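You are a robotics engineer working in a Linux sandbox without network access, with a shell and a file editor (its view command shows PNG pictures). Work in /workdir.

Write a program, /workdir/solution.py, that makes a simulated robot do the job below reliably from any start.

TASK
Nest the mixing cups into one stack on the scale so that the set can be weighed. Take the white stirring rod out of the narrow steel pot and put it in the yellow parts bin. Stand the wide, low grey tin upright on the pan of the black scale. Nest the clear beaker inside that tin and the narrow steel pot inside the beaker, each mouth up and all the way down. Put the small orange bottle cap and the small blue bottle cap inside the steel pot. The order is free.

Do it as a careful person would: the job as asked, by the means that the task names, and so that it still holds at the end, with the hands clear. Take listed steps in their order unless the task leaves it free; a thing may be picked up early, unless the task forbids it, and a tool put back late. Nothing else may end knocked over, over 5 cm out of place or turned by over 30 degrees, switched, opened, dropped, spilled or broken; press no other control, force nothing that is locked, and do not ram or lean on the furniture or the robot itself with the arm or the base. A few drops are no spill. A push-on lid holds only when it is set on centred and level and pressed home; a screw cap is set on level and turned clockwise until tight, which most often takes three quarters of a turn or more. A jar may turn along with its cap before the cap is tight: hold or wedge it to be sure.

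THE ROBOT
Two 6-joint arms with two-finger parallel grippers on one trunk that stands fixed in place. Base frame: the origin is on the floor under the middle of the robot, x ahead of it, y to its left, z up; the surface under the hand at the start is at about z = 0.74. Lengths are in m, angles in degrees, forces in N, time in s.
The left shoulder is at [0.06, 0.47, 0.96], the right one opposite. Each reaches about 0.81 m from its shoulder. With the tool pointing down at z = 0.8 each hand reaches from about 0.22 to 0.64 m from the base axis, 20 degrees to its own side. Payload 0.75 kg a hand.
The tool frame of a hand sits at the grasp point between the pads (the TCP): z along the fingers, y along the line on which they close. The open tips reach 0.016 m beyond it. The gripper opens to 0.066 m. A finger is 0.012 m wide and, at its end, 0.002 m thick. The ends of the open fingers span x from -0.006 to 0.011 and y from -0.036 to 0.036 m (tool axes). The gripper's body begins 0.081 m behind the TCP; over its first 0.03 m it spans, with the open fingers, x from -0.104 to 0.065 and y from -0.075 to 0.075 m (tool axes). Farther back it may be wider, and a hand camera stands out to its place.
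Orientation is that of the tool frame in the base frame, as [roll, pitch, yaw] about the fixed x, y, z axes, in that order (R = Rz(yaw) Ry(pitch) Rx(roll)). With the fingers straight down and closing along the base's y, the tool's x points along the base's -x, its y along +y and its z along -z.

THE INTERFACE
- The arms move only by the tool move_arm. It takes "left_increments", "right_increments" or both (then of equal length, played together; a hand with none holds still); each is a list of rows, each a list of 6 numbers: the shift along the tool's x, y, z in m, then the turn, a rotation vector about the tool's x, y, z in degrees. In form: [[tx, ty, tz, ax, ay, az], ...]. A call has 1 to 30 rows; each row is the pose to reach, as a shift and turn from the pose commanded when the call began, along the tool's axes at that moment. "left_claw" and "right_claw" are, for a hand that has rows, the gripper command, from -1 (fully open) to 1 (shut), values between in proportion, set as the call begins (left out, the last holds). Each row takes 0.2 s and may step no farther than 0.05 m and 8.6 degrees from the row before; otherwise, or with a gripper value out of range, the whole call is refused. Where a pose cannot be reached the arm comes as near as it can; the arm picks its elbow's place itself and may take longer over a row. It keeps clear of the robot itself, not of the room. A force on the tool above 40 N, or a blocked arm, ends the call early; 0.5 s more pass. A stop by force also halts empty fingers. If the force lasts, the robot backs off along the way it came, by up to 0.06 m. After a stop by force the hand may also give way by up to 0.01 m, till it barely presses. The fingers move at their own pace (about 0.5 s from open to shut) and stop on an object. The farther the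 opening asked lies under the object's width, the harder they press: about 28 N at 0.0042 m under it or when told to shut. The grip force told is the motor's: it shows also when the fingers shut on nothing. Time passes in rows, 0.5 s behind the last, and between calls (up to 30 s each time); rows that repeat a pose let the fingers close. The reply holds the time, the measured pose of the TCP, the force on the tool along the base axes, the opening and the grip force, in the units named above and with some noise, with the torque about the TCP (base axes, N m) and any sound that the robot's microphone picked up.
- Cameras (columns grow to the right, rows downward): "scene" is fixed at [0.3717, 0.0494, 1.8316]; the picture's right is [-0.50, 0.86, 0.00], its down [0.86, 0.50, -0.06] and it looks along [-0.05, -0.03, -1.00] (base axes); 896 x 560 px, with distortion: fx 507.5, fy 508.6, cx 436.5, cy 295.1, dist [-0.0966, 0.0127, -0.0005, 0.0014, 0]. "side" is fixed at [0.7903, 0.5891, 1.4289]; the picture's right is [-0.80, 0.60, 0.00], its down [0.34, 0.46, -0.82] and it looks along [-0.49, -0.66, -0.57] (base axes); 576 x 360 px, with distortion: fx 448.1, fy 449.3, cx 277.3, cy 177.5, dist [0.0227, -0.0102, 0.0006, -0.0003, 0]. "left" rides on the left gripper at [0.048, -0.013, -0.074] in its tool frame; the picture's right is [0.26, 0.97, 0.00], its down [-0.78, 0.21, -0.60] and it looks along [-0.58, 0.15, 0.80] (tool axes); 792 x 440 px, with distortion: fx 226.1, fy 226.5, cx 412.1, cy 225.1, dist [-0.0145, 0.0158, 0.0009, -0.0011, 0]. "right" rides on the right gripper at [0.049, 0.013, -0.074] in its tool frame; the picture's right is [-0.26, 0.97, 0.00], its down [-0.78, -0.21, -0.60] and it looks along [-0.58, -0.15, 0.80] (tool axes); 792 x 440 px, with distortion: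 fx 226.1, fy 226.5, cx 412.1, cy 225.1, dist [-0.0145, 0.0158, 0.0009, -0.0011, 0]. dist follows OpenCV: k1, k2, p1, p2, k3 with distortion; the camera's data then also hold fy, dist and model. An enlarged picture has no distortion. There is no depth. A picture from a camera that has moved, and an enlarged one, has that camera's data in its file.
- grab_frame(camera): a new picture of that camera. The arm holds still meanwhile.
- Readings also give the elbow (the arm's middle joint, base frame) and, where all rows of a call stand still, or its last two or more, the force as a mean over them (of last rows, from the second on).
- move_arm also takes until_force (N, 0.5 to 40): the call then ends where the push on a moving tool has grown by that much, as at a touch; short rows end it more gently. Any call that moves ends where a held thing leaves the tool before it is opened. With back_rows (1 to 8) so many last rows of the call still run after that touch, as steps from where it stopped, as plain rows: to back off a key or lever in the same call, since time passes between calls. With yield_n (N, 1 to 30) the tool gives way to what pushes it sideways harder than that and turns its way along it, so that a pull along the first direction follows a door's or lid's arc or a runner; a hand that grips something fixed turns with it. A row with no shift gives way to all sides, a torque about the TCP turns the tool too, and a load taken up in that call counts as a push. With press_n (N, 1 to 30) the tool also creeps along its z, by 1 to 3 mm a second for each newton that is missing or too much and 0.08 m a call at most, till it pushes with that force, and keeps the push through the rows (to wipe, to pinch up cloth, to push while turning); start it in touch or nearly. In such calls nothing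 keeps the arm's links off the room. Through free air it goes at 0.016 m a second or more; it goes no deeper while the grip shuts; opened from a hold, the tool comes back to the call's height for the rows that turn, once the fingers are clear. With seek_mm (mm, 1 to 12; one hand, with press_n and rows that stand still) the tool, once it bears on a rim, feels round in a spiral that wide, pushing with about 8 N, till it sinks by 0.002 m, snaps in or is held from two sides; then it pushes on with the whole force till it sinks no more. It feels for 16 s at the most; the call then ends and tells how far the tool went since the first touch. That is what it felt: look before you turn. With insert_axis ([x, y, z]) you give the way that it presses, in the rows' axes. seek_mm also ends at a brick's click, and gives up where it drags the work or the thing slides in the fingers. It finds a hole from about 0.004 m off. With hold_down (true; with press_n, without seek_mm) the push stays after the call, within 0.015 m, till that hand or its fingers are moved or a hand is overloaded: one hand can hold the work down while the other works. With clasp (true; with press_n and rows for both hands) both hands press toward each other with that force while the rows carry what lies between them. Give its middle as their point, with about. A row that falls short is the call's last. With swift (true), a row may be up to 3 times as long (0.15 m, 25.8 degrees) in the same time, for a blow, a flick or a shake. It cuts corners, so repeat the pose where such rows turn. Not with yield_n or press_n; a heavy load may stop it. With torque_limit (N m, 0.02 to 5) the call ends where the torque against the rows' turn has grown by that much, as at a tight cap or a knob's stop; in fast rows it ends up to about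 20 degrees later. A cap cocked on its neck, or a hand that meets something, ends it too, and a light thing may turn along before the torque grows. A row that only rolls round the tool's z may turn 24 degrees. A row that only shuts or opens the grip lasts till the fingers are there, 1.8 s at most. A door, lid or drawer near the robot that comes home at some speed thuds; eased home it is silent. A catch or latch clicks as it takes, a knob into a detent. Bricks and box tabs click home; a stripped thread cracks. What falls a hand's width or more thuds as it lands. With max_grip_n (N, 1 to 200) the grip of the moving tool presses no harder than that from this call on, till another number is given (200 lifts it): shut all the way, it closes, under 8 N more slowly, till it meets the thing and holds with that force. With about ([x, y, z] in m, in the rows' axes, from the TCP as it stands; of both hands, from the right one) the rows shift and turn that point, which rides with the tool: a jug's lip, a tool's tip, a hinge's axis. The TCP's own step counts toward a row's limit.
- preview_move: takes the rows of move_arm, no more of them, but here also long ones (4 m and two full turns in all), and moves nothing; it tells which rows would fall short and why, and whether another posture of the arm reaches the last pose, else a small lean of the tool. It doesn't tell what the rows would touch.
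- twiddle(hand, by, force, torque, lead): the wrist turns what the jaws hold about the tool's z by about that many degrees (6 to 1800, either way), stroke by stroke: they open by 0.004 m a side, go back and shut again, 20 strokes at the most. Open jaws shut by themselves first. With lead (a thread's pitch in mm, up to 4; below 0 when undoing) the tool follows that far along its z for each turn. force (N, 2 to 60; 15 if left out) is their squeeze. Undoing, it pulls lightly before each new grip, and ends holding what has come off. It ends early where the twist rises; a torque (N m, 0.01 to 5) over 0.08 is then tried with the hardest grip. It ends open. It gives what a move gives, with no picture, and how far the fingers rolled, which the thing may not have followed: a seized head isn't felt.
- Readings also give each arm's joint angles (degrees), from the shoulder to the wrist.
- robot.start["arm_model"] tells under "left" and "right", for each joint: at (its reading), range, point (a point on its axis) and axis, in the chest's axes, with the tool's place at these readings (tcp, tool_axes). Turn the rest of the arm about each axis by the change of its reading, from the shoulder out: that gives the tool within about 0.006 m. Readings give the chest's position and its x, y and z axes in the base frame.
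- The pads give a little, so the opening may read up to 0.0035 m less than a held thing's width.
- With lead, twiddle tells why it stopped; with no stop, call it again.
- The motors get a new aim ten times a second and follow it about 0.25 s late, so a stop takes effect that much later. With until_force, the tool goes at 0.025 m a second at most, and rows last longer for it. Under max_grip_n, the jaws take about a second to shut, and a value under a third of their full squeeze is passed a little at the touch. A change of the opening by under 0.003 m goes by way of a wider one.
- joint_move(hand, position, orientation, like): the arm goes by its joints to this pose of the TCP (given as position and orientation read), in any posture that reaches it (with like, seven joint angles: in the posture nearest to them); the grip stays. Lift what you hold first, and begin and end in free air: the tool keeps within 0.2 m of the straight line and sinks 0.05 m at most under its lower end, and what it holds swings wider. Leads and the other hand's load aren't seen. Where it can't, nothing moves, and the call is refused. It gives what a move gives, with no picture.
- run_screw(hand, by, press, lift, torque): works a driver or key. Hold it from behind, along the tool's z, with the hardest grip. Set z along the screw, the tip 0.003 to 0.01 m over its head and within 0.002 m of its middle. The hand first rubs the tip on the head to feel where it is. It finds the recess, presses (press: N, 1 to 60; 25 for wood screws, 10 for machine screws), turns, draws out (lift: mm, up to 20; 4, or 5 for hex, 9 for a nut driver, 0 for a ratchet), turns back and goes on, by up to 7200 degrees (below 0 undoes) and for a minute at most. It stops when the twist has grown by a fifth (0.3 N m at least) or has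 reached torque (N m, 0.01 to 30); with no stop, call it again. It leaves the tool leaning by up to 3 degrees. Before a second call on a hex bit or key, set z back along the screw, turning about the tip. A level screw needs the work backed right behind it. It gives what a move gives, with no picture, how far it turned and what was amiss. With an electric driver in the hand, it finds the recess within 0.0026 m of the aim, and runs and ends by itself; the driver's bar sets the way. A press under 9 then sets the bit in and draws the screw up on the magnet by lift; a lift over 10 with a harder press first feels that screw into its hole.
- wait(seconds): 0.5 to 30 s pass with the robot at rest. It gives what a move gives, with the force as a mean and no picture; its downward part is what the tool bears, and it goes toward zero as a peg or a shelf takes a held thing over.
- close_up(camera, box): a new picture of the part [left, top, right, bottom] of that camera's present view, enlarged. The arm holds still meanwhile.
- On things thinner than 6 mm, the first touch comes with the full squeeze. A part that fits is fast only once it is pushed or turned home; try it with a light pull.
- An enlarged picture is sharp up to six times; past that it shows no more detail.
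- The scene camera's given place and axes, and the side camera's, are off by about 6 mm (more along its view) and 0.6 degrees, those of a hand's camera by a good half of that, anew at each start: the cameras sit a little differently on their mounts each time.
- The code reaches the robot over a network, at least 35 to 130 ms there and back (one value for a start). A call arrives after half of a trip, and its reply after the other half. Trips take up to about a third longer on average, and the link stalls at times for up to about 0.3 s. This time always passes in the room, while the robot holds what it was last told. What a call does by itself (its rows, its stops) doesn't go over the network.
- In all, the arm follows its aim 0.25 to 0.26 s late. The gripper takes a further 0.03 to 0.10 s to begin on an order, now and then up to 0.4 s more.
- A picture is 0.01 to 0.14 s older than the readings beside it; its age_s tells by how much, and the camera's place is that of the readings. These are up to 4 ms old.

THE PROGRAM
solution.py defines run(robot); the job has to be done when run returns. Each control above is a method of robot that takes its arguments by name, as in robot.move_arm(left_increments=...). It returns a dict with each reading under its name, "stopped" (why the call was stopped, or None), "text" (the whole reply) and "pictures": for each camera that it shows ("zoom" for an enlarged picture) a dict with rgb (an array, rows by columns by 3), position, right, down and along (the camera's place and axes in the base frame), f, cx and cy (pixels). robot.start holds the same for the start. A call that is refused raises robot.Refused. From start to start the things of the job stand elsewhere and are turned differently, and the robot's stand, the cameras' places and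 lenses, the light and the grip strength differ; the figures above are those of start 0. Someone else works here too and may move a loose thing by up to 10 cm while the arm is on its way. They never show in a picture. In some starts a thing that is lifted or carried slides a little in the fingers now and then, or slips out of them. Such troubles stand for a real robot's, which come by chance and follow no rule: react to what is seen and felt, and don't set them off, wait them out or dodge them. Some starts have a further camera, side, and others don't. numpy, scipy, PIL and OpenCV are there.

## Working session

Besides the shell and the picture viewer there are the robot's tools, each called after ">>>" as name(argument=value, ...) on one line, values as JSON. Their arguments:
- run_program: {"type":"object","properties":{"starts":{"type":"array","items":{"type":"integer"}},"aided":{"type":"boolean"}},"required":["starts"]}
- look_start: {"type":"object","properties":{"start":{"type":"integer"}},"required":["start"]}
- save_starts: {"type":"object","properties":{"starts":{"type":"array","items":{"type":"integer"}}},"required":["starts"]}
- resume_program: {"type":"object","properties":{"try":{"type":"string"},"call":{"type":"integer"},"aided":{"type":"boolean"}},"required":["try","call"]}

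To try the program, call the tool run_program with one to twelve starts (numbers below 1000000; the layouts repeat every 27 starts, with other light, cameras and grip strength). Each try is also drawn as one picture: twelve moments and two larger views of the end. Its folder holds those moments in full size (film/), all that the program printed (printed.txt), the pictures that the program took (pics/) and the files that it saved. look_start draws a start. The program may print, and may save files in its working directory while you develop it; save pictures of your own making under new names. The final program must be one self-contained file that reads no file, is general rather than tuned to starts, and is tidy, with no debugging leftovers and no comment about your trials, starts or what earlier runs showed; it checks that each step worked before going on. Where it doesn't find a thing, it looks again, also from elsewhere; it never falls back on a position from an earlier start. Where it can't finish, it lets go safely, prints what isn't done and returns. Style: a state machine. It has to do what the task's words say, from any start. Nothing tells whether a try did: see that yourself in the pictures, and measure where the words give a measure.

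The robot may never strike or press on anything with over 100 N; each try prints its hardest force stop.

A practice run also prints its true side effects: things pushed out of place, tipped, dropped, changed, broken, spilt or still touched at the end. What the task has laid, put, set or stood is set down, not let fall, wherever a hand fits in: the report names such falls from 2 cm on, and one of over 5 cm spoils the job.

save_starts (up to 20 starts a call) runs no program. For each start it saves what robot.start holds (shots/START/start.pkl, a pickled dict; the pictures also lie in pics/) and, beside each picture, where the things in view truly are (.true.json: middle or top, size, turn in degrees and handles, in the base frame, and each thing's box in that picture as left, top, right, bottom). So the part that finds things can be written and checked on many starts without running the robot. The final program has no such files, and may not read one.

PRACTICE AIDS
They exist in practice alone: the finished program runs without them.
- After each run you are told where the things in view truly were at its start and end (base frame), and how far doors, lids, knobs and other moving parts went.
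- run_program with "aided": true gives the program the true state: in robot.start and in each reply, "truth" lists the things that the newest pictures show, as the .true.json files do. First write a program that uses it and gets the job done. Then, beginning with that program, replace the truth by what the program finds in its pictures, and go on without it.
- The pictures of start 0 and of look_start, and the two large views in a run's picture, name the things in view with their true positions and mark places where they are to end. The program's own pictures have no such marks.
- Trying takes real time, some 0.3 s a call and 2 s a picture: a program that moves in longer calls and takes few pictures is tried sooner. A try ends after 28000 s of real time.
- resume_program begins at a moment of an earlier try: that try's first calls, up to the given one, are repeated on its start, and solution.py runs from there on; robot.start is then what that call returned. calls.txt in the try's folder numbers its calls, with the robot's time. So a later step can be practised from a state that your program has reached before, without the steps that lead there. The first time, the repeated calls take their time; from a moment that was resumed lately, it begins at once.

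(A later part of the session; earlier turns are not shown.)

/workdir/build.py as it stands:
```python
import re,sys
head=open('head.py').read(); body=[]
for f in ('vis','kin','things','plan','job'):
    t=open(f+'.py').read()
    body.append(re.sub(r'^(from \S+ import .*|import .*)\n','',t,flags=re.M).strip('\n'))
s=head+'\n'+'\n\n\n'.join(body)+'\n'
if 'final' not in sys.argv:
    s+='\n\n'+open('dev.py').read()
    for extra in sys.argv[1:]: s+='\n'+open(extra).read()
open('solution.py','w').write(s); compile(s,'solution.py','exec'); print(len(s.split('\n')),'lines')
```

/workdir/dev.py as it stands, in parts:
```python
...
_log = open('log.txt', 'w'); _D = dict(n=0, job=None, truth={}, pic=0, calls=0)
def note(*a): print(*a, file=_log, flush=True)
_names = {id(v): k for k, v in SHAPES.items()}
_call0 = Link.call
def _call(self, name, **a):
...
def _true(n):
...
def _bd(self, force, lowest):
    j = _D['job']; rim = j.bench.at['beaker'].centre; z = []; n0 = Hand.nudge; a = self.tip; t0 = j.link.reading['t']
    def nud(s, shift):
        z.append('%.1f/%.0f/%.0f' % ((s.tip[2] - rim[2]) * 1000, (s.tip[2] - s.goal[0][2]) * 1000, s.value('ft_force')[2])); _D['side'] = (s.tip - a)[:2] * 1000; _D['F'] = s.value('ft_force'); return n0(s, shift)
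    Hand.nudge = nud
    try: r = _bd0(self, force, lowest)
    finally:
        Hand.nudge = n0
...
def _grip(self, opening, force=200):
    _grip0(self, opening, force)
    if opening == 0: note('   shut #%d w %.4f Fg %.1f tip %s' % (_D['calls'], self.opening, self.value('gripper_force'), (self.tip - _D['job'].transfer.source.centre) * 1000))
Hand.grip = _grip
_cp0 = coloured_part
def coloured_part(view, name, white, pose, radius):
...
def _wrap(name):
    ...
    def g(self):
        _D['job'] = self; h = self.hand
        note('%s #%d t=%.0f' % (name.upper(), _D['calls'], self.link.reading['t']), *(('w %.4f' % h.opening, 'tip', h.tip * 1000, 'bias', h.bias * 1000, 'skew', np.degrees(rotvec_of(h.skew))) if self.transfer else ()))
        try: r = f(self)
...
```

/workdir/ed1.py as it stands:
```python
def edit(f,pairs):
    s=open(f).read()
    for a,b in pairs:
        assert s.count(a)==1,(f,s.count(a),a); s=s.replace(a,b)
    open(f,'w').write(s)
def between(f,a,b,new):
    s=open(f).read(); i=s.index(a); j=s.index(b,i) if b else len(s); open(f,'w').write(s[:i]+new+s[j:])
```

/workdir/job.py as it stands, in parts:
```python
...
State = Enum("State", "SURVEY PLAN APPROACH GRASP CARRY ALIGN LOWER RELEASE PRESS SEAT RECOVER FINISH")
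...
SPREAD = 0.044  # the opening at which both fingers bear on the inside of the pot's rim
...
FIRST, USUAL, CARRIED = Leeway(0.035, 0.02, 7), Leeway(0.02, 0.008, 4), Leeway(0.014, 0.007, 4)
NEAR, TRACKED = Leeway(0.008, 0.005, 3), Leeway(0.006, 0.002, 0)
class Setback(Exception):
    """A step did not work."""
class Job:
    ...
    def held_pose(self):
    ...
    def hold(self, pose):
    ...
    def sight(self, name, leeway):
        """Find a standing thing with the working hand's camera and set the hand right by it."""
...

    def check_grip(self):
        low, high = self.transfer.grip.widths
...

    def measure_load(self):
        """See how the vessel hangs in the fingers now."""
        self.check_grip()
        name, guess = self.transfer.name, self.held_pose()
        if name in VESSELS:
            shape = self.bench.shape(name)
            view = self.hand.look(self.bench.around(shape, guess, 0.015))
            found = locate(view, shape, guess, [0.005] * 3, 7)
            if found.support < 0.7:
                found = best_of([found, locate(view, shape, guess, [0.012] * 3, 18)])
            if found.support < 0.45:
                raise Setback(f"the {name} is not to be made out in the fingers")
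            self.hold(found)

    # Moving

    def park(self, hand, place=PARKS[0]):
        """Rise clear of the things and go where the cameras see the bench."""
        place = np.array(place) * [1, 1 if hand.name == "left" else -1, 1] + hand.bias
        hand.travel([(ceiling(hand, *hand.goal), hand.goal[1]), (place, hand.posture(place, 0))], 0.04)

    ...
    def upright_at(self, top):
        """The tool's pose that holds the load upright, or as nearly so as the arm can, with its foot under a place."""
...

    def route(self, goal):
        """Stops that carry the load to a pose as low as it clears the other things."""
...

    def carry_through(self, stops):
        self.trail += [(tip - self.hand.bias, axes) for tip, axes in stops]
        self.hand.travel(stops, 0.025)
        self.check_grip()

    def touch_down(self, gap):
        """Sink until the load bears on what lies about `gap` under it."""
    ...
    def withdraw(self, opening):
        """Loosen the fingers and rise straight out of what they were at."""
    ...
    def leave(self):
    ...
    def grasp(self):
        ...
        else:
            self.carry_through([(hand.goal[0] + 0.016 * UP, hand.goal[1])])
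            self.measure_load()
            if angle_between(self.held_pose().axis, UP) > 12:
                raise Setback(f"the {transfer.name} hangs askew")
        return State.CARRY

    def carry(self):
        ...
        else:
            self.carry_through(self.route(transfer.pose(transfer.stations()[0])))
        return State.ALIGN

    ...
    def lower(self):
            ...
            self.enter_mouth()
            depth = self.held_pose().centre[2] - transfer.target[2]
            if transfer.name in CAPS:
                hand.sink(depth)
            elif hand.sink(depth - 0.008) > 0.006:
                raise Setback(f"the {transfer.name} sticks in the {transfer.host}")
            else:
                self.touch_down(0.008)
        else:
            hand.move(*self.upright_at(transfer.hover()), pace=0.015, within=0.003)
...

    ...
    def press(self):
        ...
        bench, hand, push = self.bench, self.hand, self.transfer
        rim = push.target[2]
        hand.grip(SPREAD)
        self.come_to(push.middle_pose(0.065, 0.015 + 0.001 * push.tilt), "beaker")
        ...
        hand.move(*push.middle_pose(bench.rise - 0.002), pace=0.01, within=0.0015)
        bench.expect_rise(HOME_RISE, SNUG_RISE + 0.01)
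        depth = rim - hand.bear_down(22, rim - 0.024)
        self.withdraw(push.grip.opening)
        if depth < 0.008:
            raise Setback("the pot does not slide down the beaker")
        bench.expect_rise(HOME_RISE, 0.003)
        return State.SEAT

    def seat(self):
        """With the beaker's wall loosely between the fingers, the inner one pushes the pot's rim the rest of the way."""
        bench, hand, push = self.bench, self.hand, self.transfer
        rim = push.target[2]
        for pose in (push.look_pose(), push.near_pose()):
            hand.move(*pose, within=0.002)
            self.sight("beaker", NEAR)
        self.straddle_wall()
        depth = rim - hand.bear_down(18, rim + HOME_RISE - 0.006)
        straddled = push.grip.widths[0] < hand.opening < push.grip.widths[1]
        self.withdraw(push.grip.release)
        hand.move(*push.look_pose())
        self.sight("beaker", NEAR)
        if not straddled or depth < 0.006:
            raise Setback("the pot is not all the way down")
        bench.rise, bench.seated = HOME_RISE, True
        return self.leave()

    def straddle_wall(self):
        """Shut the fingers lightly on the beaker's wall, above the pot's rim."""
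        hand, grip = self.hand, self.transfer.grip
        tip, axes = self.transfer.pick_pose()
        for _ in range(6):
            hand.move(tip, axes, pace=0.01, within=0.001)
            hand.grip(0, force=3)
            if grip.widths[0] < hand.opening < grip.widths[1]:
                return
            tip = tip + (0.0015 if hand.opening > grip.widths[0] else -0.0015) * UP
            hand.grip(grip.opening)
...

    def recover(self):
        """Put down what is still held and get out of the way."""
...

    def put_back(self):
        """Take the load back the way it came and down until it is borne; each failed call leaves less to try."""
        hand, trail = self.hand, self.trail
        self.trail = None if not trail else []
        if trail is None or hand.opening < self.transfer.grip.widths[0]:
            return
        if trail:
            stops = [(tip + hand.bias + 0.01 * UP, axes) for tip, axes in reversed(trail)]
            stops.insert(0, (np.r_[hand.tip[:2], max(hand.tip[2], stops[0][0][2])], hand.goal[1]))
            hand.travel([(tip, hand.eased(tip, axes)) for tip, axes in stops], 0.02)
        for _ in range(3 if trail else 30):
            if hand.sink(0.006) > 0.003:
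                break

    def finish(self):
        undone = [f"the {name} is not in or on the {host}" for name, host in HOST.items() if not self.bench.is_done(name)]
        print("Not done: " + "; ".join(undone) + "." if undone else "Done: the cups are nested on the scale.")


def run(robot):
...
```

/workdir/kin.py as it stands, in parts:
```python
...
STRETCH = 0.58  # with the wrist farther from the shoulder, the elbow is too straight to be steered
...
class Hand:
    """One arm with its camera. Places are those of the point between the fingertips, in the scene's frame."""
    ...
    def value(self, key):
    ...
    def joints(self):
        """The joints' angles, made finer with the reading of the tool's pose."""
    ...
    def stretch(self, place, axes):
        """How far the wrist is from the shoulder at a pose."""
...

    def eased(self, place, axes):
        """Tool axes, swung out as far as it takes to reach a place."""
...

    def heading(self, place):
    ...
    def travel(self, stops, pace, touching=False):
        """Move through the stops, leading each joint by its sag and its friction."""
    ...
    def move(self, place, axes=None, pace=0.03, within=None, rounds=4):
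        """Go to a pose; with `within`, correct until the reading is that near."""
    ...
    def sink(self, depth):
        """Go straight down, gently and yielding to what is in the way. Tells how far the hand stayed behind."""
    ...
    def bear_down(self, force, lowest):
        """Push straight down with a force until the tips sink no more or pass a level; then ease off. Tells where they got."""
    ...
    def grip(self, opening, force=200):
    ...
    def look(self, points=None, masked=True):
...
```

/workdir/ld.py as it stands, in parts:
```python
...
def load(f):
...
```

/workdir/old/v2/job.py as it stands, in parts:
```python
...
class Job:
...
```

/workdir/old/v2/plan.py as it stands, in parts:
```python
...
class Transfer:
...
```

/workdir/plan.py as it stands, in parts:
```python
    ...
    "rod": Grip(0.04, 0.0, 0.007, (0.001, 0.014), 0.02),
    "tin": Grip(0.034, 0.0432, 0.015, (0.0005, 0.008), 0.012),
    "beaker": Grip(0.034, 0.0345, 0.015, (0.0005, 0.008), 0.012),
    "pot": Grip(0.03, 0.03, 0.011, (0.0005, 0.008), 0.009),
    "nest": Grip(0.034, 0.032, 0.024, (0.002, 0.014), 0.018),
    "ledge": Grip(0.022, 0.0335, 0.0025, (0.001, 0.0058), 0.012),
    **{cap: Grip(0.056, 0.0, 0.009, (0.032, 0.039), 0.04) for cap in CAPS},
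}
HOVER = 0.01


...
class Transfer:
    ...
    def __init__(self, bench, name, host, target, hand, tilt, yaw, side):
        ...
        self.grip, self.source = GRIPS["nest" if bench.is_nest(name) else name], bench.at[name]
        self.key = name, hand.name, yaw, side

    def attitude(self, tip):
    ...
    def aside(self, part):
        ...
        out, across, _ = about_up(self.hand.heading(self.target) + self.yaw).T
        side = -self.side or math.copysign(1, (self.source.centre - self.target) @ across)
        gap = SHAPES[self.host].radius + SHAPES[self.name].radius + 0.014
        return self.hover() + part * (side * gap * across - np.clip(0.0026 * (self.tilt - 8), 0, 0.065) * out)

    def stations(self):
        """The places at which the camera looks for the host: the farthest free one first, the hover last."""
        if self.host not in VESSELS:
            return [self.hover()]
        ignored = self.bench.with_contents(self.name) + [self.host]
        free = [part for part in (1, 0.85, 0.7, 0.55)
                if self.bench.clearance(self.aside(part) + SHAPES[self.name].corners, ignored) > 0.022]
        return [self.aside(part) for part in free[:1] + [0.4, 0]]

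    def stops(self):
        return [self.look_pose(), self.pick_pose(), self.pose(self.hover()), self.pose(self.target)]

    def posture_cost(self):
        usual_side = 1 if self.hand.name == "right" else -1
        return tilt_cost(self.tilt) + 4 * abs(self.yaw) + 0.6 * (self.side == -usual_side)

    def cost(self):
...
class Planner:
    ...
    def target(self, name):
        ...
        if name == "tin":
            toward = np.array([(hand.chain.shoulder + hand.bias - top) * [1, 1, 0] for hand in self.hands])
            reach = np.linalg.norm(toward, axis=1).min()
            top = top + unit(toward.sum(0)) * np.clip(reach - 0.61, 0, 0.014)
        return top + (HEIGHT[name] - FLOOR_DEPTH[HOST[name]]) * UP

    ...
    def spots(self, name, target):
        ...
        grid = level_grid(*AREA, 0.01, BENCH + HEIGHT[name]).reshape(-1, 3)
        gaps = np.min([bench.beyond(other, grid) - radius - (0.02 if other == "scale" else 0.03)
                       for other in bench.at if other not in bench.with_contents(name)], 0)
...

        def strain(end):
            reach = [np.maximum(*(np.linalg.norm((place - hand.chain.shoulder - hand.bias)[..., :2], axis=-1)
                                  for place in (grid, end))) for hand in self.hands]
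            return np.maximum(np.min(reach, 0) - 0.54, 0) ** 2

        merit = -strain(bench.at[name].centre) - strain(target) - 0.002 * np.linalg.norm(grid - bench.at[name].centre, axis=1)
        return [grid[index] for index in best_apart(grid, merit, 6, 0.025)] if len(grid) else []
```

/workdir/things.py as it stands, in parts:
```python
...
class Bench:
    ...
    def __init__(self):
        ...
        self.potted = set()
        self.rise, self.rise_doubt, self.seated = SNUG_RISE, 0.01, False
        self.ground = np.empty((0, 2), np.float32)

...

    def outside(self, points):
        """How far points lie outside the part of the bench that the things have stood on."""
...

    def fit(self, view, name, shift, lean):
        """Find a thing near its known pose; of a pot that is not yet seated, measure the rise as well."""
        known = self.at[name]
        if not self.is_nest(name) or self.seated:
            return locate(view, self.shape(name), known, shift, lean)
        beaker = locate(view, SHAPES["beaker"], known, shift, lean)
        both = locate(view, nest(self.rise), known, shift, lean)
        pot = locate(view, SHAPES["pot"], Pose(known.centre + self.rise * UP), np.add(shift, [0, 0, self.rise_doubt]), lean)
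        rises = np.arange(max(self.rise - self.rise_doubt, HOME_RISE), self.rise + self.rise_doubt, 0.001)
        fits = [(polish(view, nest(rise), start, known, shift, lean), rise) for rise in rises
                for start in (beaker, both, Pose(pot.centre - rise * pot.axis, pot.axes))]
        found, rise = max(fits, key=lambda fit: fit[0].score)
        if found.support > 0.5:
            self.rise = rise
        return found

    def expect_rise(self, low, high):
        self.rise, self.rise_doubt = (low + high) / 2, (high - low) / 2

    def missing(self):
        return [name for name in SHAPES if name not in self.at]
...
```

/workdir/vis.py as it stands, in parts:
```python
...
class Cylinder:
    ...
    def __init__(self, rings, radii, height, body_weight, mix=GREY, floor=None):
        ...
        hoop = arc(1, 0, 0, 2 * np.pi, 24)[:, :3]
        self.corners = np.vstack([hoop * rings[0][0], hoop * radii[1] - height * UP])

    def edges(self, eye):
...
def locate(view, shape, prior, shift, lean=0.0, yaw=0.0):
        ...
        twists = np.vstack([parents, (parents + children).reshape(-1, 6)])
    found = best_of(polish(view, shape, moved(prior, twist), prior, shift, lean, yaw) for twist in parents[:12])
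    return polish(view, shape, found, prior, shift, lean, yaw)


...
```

```bash
cd /workdir && python - <<'EOF'
from ed1 import *
edit('vis.py',[('''    found = best_of(polish(view, shape, moved(prior, twist), prior, shift, lean, yaw) for twist in parents[:12])
    return polish(view, shape, found, prior, shift, lean, yaw)
''','''    leans = [np.radians([0, 0, 0, size * math.cos(angle), size * math.sin(angle), 0])
             for size in (2, 4.5) if size < 2 * lean for angle in size + np.arange(6) * np.pi / 3]
    found = prior
    for hops in (parents[:12], leans, 0.8 * random.standard_normal((10, 6)) @ np.linalg.inv(root)):
        found = best_of(polish(view, shape, moved(found, hop), prior, shift, lean, yaw) for hop in [np.zeros(6), *hops])
    return found
''')])
edit('things.py',[('''    def outside(self, points):''','''    def skyline(self, points, ignored):
        """For each point, the height of the tallest thing that lies under it or close beside."""
        def cells(places):
            return np.clip((places[..., :2] - AREA[0]) / 0.002 + 50, 0, 599).astype(np.int32)

        relief = np.full((600, 600), BENCH, np.float32)
        hulls = [pose.points(SHAPES[name].corners) for name, pose in self.at.items() if name not in ignored]
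        for hull in sorted(hulls, key=lambda corners: corners[:, 2].max()):
            cv2.fillConvexPoly(relief, cv2.convexHull(cells(hull)), float(hull[:, 2].max()))
        column, row = np.moveaxis(cells(points), -1, 0)
        return cv2.dilate(relief, cv2.getStructuringElement(cv2.MORPH_ELLIPSE, (13, 13)))[row, column]

    def outside(self, points):''')])
edit('plan.py',[('''    def stops(self):
        return [self.look_pose(), self.pick_pose(), self.pose(self.hover()), self.pose(self.target)]
''','''    def route(self, start, end):
        """Poses that take the thing's top from one place to another, kept low over the bench in case it slips.

        The way goes round what is tall, by one corner, unless it is much shorter to go over it.
        """
        bench = self.bench
        tip, axes = self.pose(start)
        rigid = np.vstack([gripper_points(self.grip.release) @ axes.T + tip - start, SHAPES[self.name].corners])
        corners = level_grid(*AREA, 0.025, start[2]).reshape(-1, 3)
        corners = np.vstack([(start + end) / 2, corners[bench.outside(corners) < -0.015]])
        parts = np.linspace(0, 1, 17)[:, None, None]
        ways = np.vstack([start + parts[:-1] * (corners - start), corners + parts * (end - corners)]).swapaxes(0, 1)
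        turns = turn((self.hand.heading(ways) - self.hand.heading(start)).reshape(-1, 1) * UP)
        points = ways.reshape(-1, 1, 3) + rigid @ turns.swapaxes(1, 2)
        levels = (bench.skyline(points, bench.with_contents(self.name)) - rigid[:, 2]).max(1).reshape(len(ways), -1)
        ways[..., 2] = LIFT + cv2.dilate(levels, np.ones((1, 3)))
        steps = np.linalg.norm(np.diff(ways[..., :2], axis=1), axis=-1)
        risks = steps * (1 + ((ways[:, 1:, 2] - HEIGHT[self.name] - BENCH) / 0.035) ** 2)
        for way in ways[np.argsort(risks.sum(1))]:
            poses = [self.pose(top) for top in cv2.approxPolyDP3(way)]
            if max(self.hand.stretch(*pose) for pose in poses) < STRETCH:
                return poses

    def stops(self):
        return [self.look_pose(), self.pick_pose(), self.pose(self.hover()), self.pose(self.target)]
''')])
EOF
grep -n "def heading" -A3 kin.py
```

```text
124:    def heading(self, place):
125-        away = np.asarray(place) - self.bias - self.chain.shoulder
126-        return math.atan2(away[1], away[0])
127-
```

```bash
cd /workdir && python - <<'EOF'
from ed1 import *
edit('kin.py',[("        return math.atan2(away[1], away[0])\n","        return np.arctan2(away[..., 1], away[..., 0])\n"),
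('''    def eased(self, place, axes):''','''    def reach(self, places):
        """The level distance of places from the shoulder."""
        return np.linalg.norm((places - self.bias - self.chain.shoulder)[..., :2], axis=-1)

    def eased(self, place, axes):''')])
edit('things.py',[("(13, 13)","(17, 17)")])
between('plan.py','    def route(self, start, end):','    def stops(self):','''    def route(self, start, end):
        """Places for the thing's top from one to another, low in case it slips: round what is tall rather than over it."""
        bench, hand, shape = self.bench, self.hand, SHAPES[self.name]
        tip, axes = self.pose(start)
        rigid = np.vstack([tip - start + gripper_points(self.grip.release) @ axes.T, shape.corners])
        bends = level_grid(*AREA, 0.025, 0).reshape(-1, 3)
        bends = bends[(bench.outside(bends) < -shape.radius) & (hand.reach(bends) < max(hand.reach(start), hand.reach(end)))]
        bends, parts = np.vstack([(start + end) / 2, bends]), np.linspace(0, 1, 17)[:, None, None]
        ways = np.vstack([start + parts[:-1] * (bends - start), bends + parts * (end - bends)]).swapaxes(0, 1)
        turns = turn((hand.heading(start) - hand.heading(ways)).reshape(-1, 1) * UP)
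        under = bench.skyline(ways.reshape(-1, 1, 3) + rigid @ turns, bench.with_contents(self.name))
        levels = (under - rigid[:, 2]).max(1).reshape(len(ways), -1)
        levels[:, 0] = start[2] - LIFT
        ways[..., 2] = LIFT + cv2.dilate(levels, np.ones((1, 3)))
        heights, steps = ways[:, 1:, 2] - shape.height - BENCH, np.linalg.norm(np.diff(ways, axis=1), axis=-1)
        way = ways[(steps * (1 + (heights / 0.035) ** 2)).sum(1).argmin()]
        straight = np.linalg.norm(np.diff(way, 2, axis=0), axis=1) < 0.0005
        return [way[0], *way[1:-1][~straight], way[-1], end]

''')
edit('plan.py',[("HOVER = 0.01\n","LIFT, HOVER = 0.017, 0.01  # how high a thing is carried over what it passes, and held over where it goes\n"),
('''            reach = [np.maximum(*(np.linalg.norm((place - hand.chain.shoulder - hand.bias)[..., :2], axis=-1)
                                  for place in (grid, end))) for hand in self.hands]
''','''            reach = [np.maximum(hand.reach(grid), hand.reach(end)) for hand in self.hands]
'''),
('''            toward = np.array([(hand.chain.shoulder + hand.bias - top) * [1, 1, 0] for hand in self.hands])
            reach = np.linalg.norm(toward, axis=1).min()
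            top = top + unit(toward.sum(0)) * np.clip(reach - 0.61, 0, 0.014)
''','''            toward = unit(sum(hand.chain.shoulder + hand.bias - top for hand in self.hands) * [1, 1, 0])
            top = top + toward * np.clip(min(hand.reach(top) for hand in self.hands) - 0.61, 0, 0.014)
'''),
('''    "tin": Grip(0.034, 0.0432, 0.015, (0.0005, 0.008), 0.012),
    "beaker": Grip(0.034, 0.0345, 0.015, (0.0005, 0.008), 0.012),
    "pot": Grip(0.03, 0.03, 0.011, (0.0005, 0.008), 0.009),
''','''    "tin": Grip(0.034, 0.043, 0.018, (0.0005, 0.008), 0.014),
    "beaker": Grip(0.034, 0.0342, 0.018, (0.0005, 0.008), 0.014),
    "pot": Grip(0.03, 0.03, 0.014, (0.0005, 0.008), 0.011),
'''),
('''    "ledge": Grip(0.022, 0.0335, 0.0025, (0.001, 0.0058), 0.012),''','''    "ledge": Grip(0.02, 0.0335, 0.0025, (0.001, 0.0056), 0.02),''')])
between('job.py','    def route(self, goal):','    def carry_through','')
between('job.py','    def measure_load(self):','    # Moving','''    def measure_load(self):
        """See how the vessel hangs in the fingers now."""
        self.check_grip()
        name, host, guess = self.transfer.name, self.transfer.host, self.held_pose()
        if name in VESSELS:
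            shape = self.bench.shape(name)
            view = self.hand.look(self.bench.around(shape, guess, 0.015))
            if host in VESSELS:
                view.hide_loop(self.bench.at[host].points(SHAPES[host].rim), 0.006)
            found = best_of([polish(view, shape, guess, guess, [0.0005] * 3, 0.5), locate(view, shape, guess, [0.005] * 3, 7)])
            if found.support < 0.65:
                found = best_of([found, locate(view, shape, guess, [0.012] * 3, 18)])
            if found.support < 0.45:
                raise Setback(f"the {name} is not to be made out in the fingers")
            self.hold(found)
            if angle_between(found.axis, UP) > 14 or (found.centre - self.hand.tip) @ found.axis < 0.004:
                raise Setback(f"the {name} has slid in the fingers")

''')
edit('vis.py',[('''        self.corners = np.vstack([hoop * rings[0][0], hoop * radii[1] - height * UP])
''','''        self.rim = hoop * rings[0][0]
        self.corners = np.vstack([self.rim, hoop * radii[1] - height * UP])
''')])
edit('job.py',[('''            self.carry_through([(hand.goal[0] + 0.016 * UP, hand.goal[1])])
            self.measure_load()
            if angle_between(self.held_pose().axis, UP) > 12:
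                raise Setback(f"the {transfer.name} hangs askew")
''','''            self.carry_through([(hand.goal[0] + LIFT * UP, hand.goal[1])])
            self.measure_load()
'''),
('''            self.carry_through(self.route(transfer.pose(transfer.stations()[0])))
''','''            way = transfer.route(transfer.source.centre + LIFT * UP, transfer.stations()[0])
            self.carry_through([self.upright_at(top) for top in way])
'''),
("        self.hand.travel(stops, 0.025)\n","        self.hand.travel(stops, 0.02)\n"),
('''            depth = self.held_pose().centre[2] - transfer.target[2]
            if transfer.name in CAPS:
                hand.sink(depth)
            elif hand.sink(depth - 0.008) > 0.006:
                raise Setback(f"the {transfer.name} sticks in the {transfer.host}")
            else:
                self.touch_down(0.008)
''','''            depth = self.held_pose().centre[2] - transfer.target[2]
            if transfer.name in CAPS:
                hand.sink(depth)
            elif any(hand.sink((depth - 0.008) / 4) > 0.007 for _ in range(4)):
                raise Setback(f"the {transfer.name} sticks in the {transfer.host}")
            else:
                self.touch_down(0.008)
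'''),
('''        depth = rim - hand.bear_down(22, rim - 0.024)
        self.withdraw(push.grip.opening)
        if depth < 0.008:
            raise Setback("the pot does not slide down the beaker")
        bench.expect_rise(HOME_RISE, 0.003)
        return State.SEAT
''','''        hand.bear_down(22, push.target[2] - 0.024)
        self.withdraw(push.grip.opening)
        if self.gauge_pot() > -0.002:
            raise Setback("the pot does not slide down the beaker")
        return State.SEAT
'''),
('''        rim = push.target[2]
        hand.grip(SPREAD)''','''        hand.grip(SPREAD)'''),
('''        bench.expect_rise(HOME_RISE, SNUG_RISE + 0.01)
''',''),
])
between('job.py','    def seat(self):','    def recover(self):','''    def seat(self):
        """With the beaker's wall loosely between the fingers, the inner one pushes the pot's rim the rest of the way."""
        bench, hand, push = self.bench, self.hand, self.transfer
        for _ in range(3):
            hand.move(*push.near_pose(), within=0.002)
            self.sight("beaker", NEAR)
            if self.straddle_wall():
                hand.bear_down(18, push.target[2] + HOME_RISE - 0.006)
            self.withdraw(push.grip.release)
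            if self.gauge_pot() < HOME_RISE + 0.0025:
                bench.rise, bench.seated = HOME_RISE, True
                return self.leave()
        raise Setback("the pot is not all the way down")

    def straddle_wall(self):
        """Go down by steps until the fingers shut on something. Tells whether that is the beaker's wall alone."""
        hand, grip = self.hand, self.transfer.grip
        tip, axes = self.transfer.pick_pose()
        hand.move(tip + 0.004 * UP, axes, pace=0.01, within=0.0015)
        for _ in range(8):
            hand.grip(grip.opening)
            hand.sink(0.0015)
            hand.grip(0, force=3)
            if hand.opening > grip.widths[0]:
                break
        return grip.widths[0] < hand.opening < grip.widths[1]

''')
edit('job.py',[('''    def check_grip(self):''','''    def gauge_pot(self):
        """Go and see how far the pot's rim stands over the beaker's."""
        self.hand.move(*self.transfer.look_pose(), within=0.003)
        self.sight("beaker", USUAL)
        return self.bench.rise

    def check_grip(self):''')])
between('job.py','    def put_back(self):','    def finish(self):','''    def put_back(self):
        """Take the load back over the way it came and down until it is borne; each failed call leaves less to try."""
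        hand, transfer, trail = self.hand, self.transfer, self.trail
        self.trail = None if not trail else []
        if trail is None or hand.opening < transfer.grip.widths[0]:
            return
        if len(trail) > 1:
            stops = [hand.goal] + [(tip + hand.bias, axes) for tip, axes in trail[:0:-1]]
            level = max(tip[2] for tip, _ in stops) + 0.01
            stops = [(np.r_[tip[:2], level], axes) for tip, axes in stops] + stops[-1:]
            hand.travel([(tip, hand.eased(tip, axes)) for tip, axes in stops], 0.02)
            self.measure_load()
            hand.move(*(self.upright_at(transfer.source.centre + HOVER * UP) if transfer.name != "rod" else transfer.pick_pose()),
                      pace=0.015)
        for _ in range(4 if trail else 30):
            if hand.sink(0.006) > 0.003:
                break

''')
between('things.py','    def fit(self, view, name, shift, lean):','    def missing(self):','''    def fit(self, view, name, shift, lean):
        """Find a thing near its known pose; of a pot that is not yet seated, measure the rise as well."""
        known = self.at[name]
        if not self.is_nest(name) or self.seated:
            return locate(view, self.shape(name), known, shift, lean)
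        beaker = locate(view, SHAPES["beaker"], known, shift, lean)
        both = locate(view, nest(self.rise), known, shift, lean)
        pot = locate(view, SHAPES["pot"], Pose(known.centre + self.rise * UP), np.add(shift, [0, 0, 0.02]), lean)
        fits = [(polish(view, nest(rise), start, known, shift, lean), rise)
                for rise in np.arange(HOME_RISE, SNUG_RISE + 0.01, 0.001)
                for start in (beaker, both, Pose(pot.centre - rise * pot.axis, pot.axes))]
        found, rise = max(fits, key=lambda fit: fit[0].score)
        if found.support > 0.5:
            self.rise = rise
        return found

''')
s=open('things.py').read().replace('self.rise, self.rise_doubt, self.seated = SNUG_RISE, 0.01, False','self.rise, self.seated = SNUG_RISE, False'); open('things.py','w').write(s)
EOF
cat > t28.py <<'EOF'
from ld import *
import sys,time
R='runs/030_start90/'
for n,rise,true in ((107,.02,16),(117,.02,16),(120,.018,16),(123,.016,-5),(126,.016,-5),(129,-.005,-11),(137,.02,-11),(138,-.004,-11)):
    v,sh,prior,found,d=load(R+'L%03d.pkl'%n); shift,lean=[.02,.02,.008],4
    B=Bench(); B.at['beaker']=prior; B.at['pot']=prior; B.rise=rise; t=time.time()
    f=B.fit(v,'beaker',shift,lean); print(n,'true',true,'rise %.1f'%(B.rise*1000),(f.centre-prior.centre)*1000,np.degrees(f.axis[:2]),'%.2f'%f.support,'%.1fs'%(time.time()-t))
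EOF
python t28.py
cat > t30.py <<'EOF'
from t18 import *
ims=[]
for s in map(int,sys.argv[1:]):
    B,hands=world(s); P=Planner(B,hands); im=np.full((420,760,3),255,np.uint8); px=lambda p:np.int32(np.c_[380-np.atleast_2d(p)[:,1]*900,640-np.atleast_2d(p)[:,0]*900])
    for n,p in B.at.items(): cv2.polylines(im,[cv2.convexHull(px(p.points(SHAPES[n].corners)))],True,(0,0,0),1)
    o='%d'%s
    for i in range(11):
        t=P.next()
        if not t: break
        if isinstance(t,Push): B.seated=True; B.rise=HOME_RISE
        elif t.name=='rod': B.at['rod']=Pose(B.at['bin'].centre-.1185*UP,B.at['bin'].axes)
        else:
            t0=time.time(); w=np.array(t.route(t.source.centre+LIFT*UP,t.stations()[0])); h=w[:,2]-HEIGHT[t.name]-BENCH; d=np.linalg.norm(np.diff(w[:,:2],axis=0),axis=1)
            o+=' | %s n%d L%.0f high %.0f %.1fs'%(t.name[:3],len(w),d.sum()*1000,(d*(np.maximum(h[1:],h[:-1])>.045)).sum()*1000,time.time()-t0)
            for a,b,ha,hb in zip(w,w[1:],h,h[1:]): cv2.line(im,tuple(px(a)[0]),tuple(px(b)[0]),(0,160,0) if max(ha,hb)<.025 else (255,120,0) if max(ha,hb)<.045 else (0,0,255),2)
            cv2.putText(im,t.name[:3],tuple(px(w[0])[0]),0,.5,(0,0,0),1)
            B.relocate(t.name,t.target-(.06*UP if t.name in CAPS and t.host else 0)); cv2.circle(im,tuple(px(t.target)[0]),int(SHAPES[t.name].radius*900),(160,160,160),1)
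    print(o,flush=True); ims.append(im)
cv2.imwrite('v/a.png',cv2.resize(np.vstack([np.hstack(ims[i:i+3]) for i in range(0,len(ims),3)]),None,fx=.7,fy=.7,interpolation=cv2.INTER_AREA))
EOF
python t30.py 0 1 3 5 9 15
```

```text
107 true 16 rise 16.0 [-1.3  2.9 -0.9] [ 1.5 -3.2] 0.73 2.6s
117 true 16 rise 16.0 [0.7 4.8 0.3] [0.8 1.3] 0.73 2.6s
120 true 16 rise 17.0 [-1.9  1.2  2. ] [-0.1  0.5] 0.83 2.8s
123 true -5 rise -5.0 [-7.5 -5.4  6.5] [3.2 1.3] 0.78 3.0s
126 true -5 rise -6.0 [-0.9  0.8  0.6] [-0.8  0.2] 0.84 3.2s
129 true -11 rise -11.0 [-12.3   2.6   1.2] [-1.   1.7] 0.81 3.3s
137 true -11 rise -11.0 [0.3 1.2 3. ] [-0.5 -0.9] 0.70 2.7s
138 true -11 rise -11.0 [ 0.5 -1.5  1.4] [ 2.2 -0.9] 0.82 3.1s
0 | tin n6 L231 high 0 0.0s | blu n11 L192 high 13 0.0s | ora n17 L88 high 49 0.0s | pot n12 L577 high 0 0.0s | bea n7 L109 high 7 0.0s
1 | tin n6 L327 high 0 0.0s | blu n13 L212 high 53 0.0s | ora n18 L81 high 45 0.0s | bea n4 L260 high 0 0.0s | pot n12 L165 high 15 0.0s | bea n7 L246 high 83 0.0s
3 | tin n6 L251 high 0 0.0s | blu n12 L232 high 65 0.0s | ora n17 L80 high 47 0.0s | bea n8 L367 high 0 0.0s | pot n7 L241 high 152 0.0s | bea n4 L236 high 0 0.0s
5 | tin n6 L282 high 0 0.0s | blu n12 L219 high 70 0.0s | ora n19 L84 high 47 0.0s | bea n4 L298 high 0 0.0s | pot n11 L194 high 84 0.0s | bea n6 L265 high 113 0.0s
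9 | tin n8 L338 high 222 0.0s | blu n11 L235 high 83 0.0s | ora n18 L85 high 48 0.0s | bea n7 L218 high 0 0.0s | pot n13 L129 high 24 0.0s | bea n4 L253 high 0 0.0s
15 | tin n6 L178 high 0 0.0s | blu n11 L198 high 16 0.0s | ora n16 L94 high 54 0.0s | pot n11 L623 high 153 0.0s | bea n8 L228 high 6 0.0s
```

View /workdir/v/a.png

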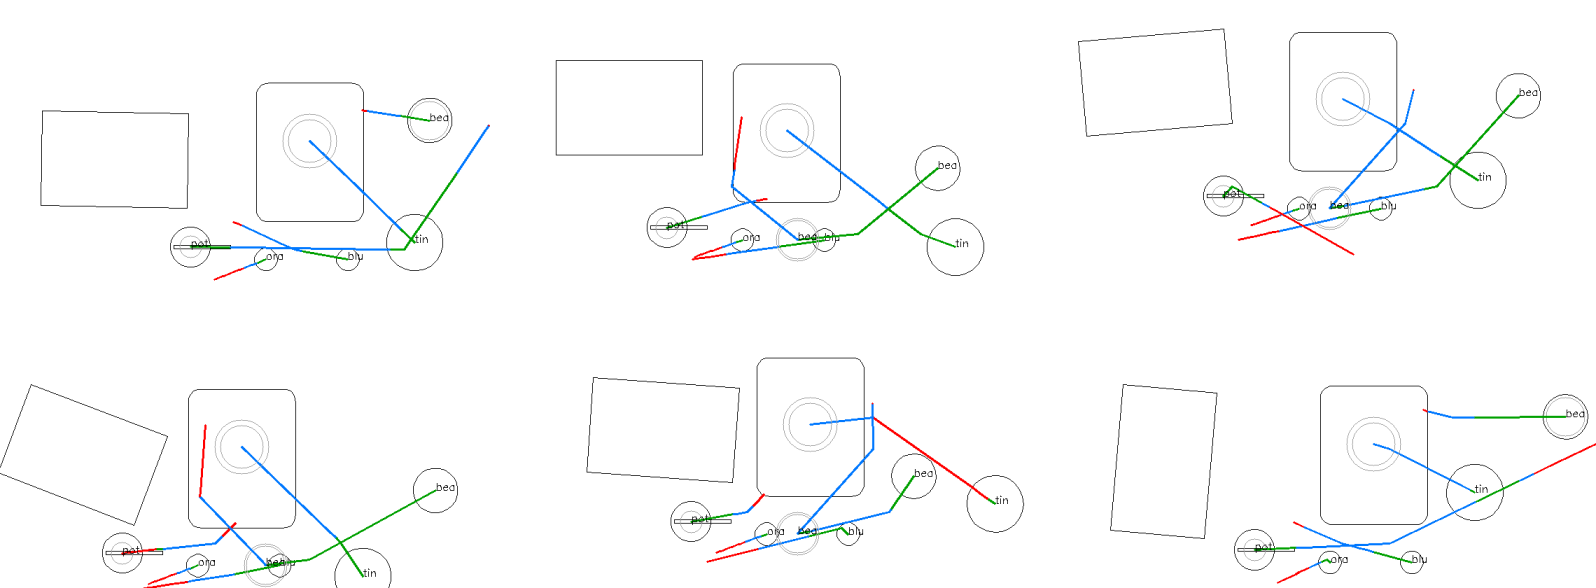

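```bash
cd /workdir && python - <<'EOF'
from ed1 import *
between('things.py','        beaker = locate(view, SHAPES["beaker"], known, shift, lean)\n        both','    def missing(self):','''        rim = locate(view, SHAPES["pot"], Pose(known.centre + self.rise * UP), np.add(shift, [0, 0, 0.02]), lean)
        start, rises = locate(view, SHAPES["beaker"], known, shift, lean), np.arange(HOME_RISE, SNUG_RISE + 0.01, 0.0015)
        for _ in range(2):
            fits = [(polish(view, nest(rise), guess, known, shift, lean), rise) for rise in rises
                    for guess in (start, Pose(rim.centre - rise * rim.axis, rim.axes))]
            found, rise = max(fits, key=lambda fit: fit[0].score)
            start = best_of([found, locate(view, nest(rise), known, shift, lean)])
            rim, rises = Pose(start.centre + rise * start.axis, start.axes), rise + np.arange(-3, 4) * 0.001
        if start.support > 0.5:
            self.rise = max(rise, HOME_RISE)
        return start

''')
edit('plan.py',[('''        side = -self.side or math.copysign(1, (self.source.centre - self.target) @ across)
        gap = SHAPES[self.host].radius + SHAPES[self.name].radius + 0.014
        return self.hover() + part * (side * gap * across - np.clip(0.0026 * (self.tilt - 8), 0, 0.065) * out)
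''','''        gap = SHAPES[self.host].radius + SHAPES[self.name].radius + 0.014
        return self.hover() - part * (self.side * gap * across + np.clip(0.0026 * (self.tilt - 8), 0, 0.065) * out)
'''),
('''        if self.host not in VESSELS:
            return [self.hover()]
        ignored = self.bench.with_contents(self.name) + [self.host]
        free = [part for part in (1, 0.85, 0.7, 0.55)
                if self.bench.clearance(self.aside(part) + SHAPES[self.name].corners, ignored) > 0.022]
        return [self.aside(part) for part in free[:1] + [0.4, 0]]
''','''        if not self.hides_host:
            return [self.hover()]
        bench, corners = self.bench, SHAPES[self.name].corners
        ignored = bench.with_contents(self.name) + [self.host]
        free = [part for part in (1, 0.85, 0.7, 0.55)
                if bench.clearance(self.aside(part) + corners, ignored) > 0.022 and bench.outside(self.aside(part)) < 0]
        return [self.aside(part) for part in free[:1] + [0.4, 0]]
'''),
('''        self.key = name, hand.name, yaw, side
''','''        self.key, self.hides_host = (name, hand.name, yaw, side), name in VESSELS and host in VESSELS
'''),
('''        return tilt_cost(self.tilt) + 4 * abs(self.yaw) + 0.6 * (self.side == -usual_side)
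''','''        brink = self.bench.outside(self.aside(0.7) if self.hides_host else self.target) + (0.01 if self.host else 0.04)
        return tilt_cost(self.tilt) + 4 * abs(self.yaw) + 0.6 * (self.side == -usual_side) + 30 * max(brink, 0)
'''),
('''(0.02 if other == "scale" else 0.03)''','''(0.016 if other == "scale" else 0.03)'''),
('''        merit = -strain(bench.at[name].centre) - strain(target) - 0.002 * np.linalg.norm(grid - bench.at[name].centre, axis=1)
''','''        merit = -(strain(bench.at[name].centre) + strain(target) + np.maximum(bench.outside(grid) + 0.04, 0) ** 2
                  + 0.002 * np.linalg.norm(grid - bench.at[name].centre, axis=1))
'''),
])
EOF
python t28.py; python t30.py 0 1 3 5 9 15 & python t18.py 0 9; wait
```

```text
107 true 16 rise 16.0 [-1.2  2.4 -1.3] [ 1.4 -2.1] 0.74 2.6s
117 true 16 rise 16.0 [ 0.9  5.  -0. ] [0.1 1.1] 0.74 2.6s
120 true 16 rise 16.5 [-1.9  1.1  2.6] [-0.   0.5] 0.83 2.8s
123 true -5 rise -6.0 [-4.3 -3.1  1.1] [-0.  -0.6] 0.85 3.2s
126 true -5 rise -5.0 [-1.1  0.7  0.2] [0.4 0.9] 0.83 3.1s
129 true -11 rise -11.0 [-10.5   2.5  -2. ] [-2.2 -1.9] 0.84 3.2s
137 true -11 rise -11.0 [-0.2  0.6  4.1] [ 0.6 -0.6] 0.73 2.8s
138 true -11 rise -11.0 [ 0.5 -1.5  1.4] [ 2.2 -0.9] 0.82 3.2s
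 0 rod l c0.4 | tin r12+ 0.3 | blu r26 2.5 | ora l8 0.8 | pot r26- 3.7 | push r t12 | bea r16+ 0.5 S96 1s 
0 | tin n6 L231 high 0 0.0s | blu n12 L276 high 104 0.0s | ora n13 L122 high 87 0.0s | pot n6 L349 high 0 0.0s | bea n7 L109 high 7 0.0s
 1 rod l c1.2 | tin r30+ 4.1 | blu l12 0.3 | ora l10 0.5 | bea>0.33,0.00 r12+ 0.8 | pot l12- 0.8 | push l t12 | bea l28- 3.1 S75 7s 
1 | tin n6 L327 high 0 0.0s | blu n13 L251 high 96 0.0s | ora n13 L122 high 92 0.0s | bea n4 L260 high 0 0.0s | pot n12 L165 high 15 0.0s | bea n7 L246 high 83 0.0s
 2 rod l c0.5 | tin r20+ 1.3 | blu l20 1.2 | ora l12 1.2 | bea>0.33,0.00 r12+ 1.3 | pot l12- 1.0 | push l t12 | bea r26+ 2.5 S104 6s 
3 | tin n6 L251 high 0 0.0s | blu n13 L251 high 123 0.0s | ora n12 L137 high 90 0.0s | bea n8 L367 high 0 0.0s | pot n9 L117 high 19 0.0s | bea n4 L236 high 0 0.0s
 3 rod l c2.1 | tin r32+ 5.1 | blu l22 2.0 | ora l10 0.5 | bea>0.38,0.00 r12+ 1.5 | pot l14- 0.8 | push l t12 | bea r36+ 7.1 S114 7s 
5 | tin n6 L282 high 0 0.0s | blu n12 L251 high 108 0.0s | ora n12 L123 high 98 0.0s | bea n3 L241 high 0 0.0s | pot n12 L257 high 64 0.0s | bea n6 L312 high 113 0.0s
 4 rod l c0.5 | tin r28+ 3.4 | blu l12 0.3 | ora l10 0.5 | bea>0.33,-0.04 r12+ 0.6 | pot l14- 0.8 | push r t14 | bea l28- 3.6 S59 6s 
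9 | tin n8 L338 high 222 0.0s | blu n13 L251 high 111 0.0s | ora n14 L122 high 91 0.0s | bea n7 L218 high 0 0.0s | pot n13 L129 high 24 0.0s | bea n4 L253 high 0 0.0s
15 | tin n6 L178 high 0 0.0s | blu n11 L266 high 84 0.0s | ora n11 L123 high 88 0.0s | pot n10 L451 high 0 0.0s | bea n8 L228 high 6 0.0s
 5 rod l c0.6 | tin r28+ 3.5 | blu l14 0.4 | ora l10 0.6 | bea>0.28,-0.06 r12+ 0.5 | pot l14- 0.7 | push r t12 | bea l18- 0.6 S68 6s 
 6 rod l c1.8 | tin r20+ 1.1 | blu l22 1.5 | ora l10 0.6 | bea>0.33,-0.03 r12+ 1.0 | pot l12- 0.9 | push l t12 | bea r24+ 1.9 S102 6s 
 7 rod l c0.5 | tin r30+ 4.3 | blu l12 0.5 | ora l10 0.5 | bea>0.33,0.00 r12+ 1.4 | pot l12- 0.9 | push l t12 | bea l26- 3.0 S57 6s 
 8 rod l c0.9 | tin r22+ 1.5 | blu r32 5.1 | ora l10 0.3 | bea>0.38,0.00 r12+ 1.5 | pot l14- 0.8 | push l t12 | bea r26+ 2.8 S104 5s 
```

View /workdir/v/a.png

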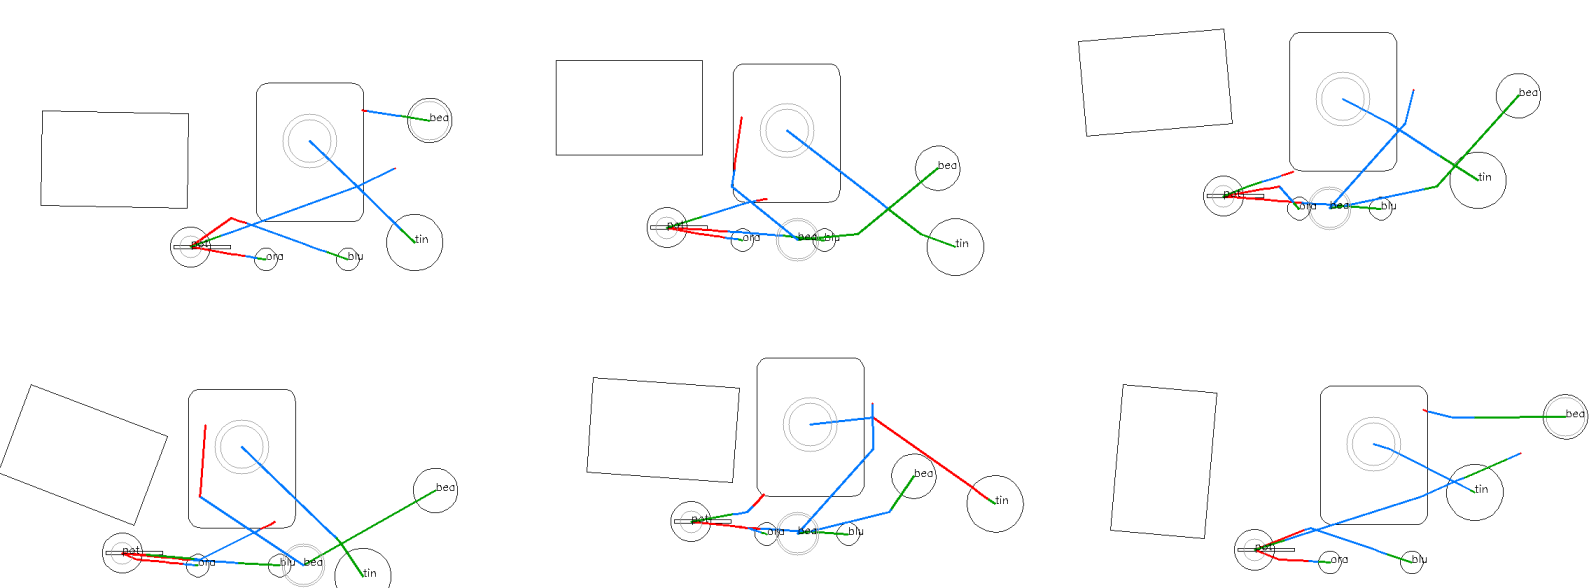

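```bash
cd /workdir && python - <<'EOF'
from ed1 import *
edit('dev.py',[("""; _D['F'] = s.value('ft_force'); return n0(s, shift)""","""; _D['F'] = s.value('ft_force')
        if _D['truth'] and len(z) % 4 == 1:
            _call(j.link, 'grab_frame', camera=s.name); b = _true('beaker'); z[-1] += '{%s t%s rd%s}' % ((b[0][:2] - b0[:2]) * 1000, b[1], _D['side'])
        return n0(s, shift)"""),
("t0 = j.link.reading['t']\n","t0 = j.link.reading['t']; b0 = _D['truth'] and _true('beaker')[0]\n"),
("""    if opening == 0: note(""","""    if opening == 0 and (force == 200 or self.opening > .0005): note("""),
("def note(*a): print(*a, file=_log, flush=True)","def note(*a): print(*a, file=_log, flush=True)\n_T0 = time.time()"),
("""note('%s #%d t=%.0f' % (name.upper(), _D['calls'], self.link.reading['t']),""","""note('%s #%d t=%.0f real %.0f' % (name.upper(), _D['calls'], self.link.reading['t'], time.time() - _T0),"""),
("_cp0 = coloured_part","""_mv0 = Hand.move
def _mv(self, place, axes=None, pace=0.03, within=None, rounds=4):
    t0 = Hand.travel; e = []
    def tr(s, *a, **k): t0(s, *a, **k); e.append(str((s.tip - s.goal[0]) * 1000))
    Hand.travel = tr
    try: _mv0(self, place, axes, pace, within, rounds)
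    finally: Hand.travel = t0
    if len(e) > 2: note('   mv', *e, 'q', np.degrees(self.joints()[3:]))
Hand.move = _mv
_cp0 = coloured_part""")])
EOF
python build.py
```

```text
1931 lines
```

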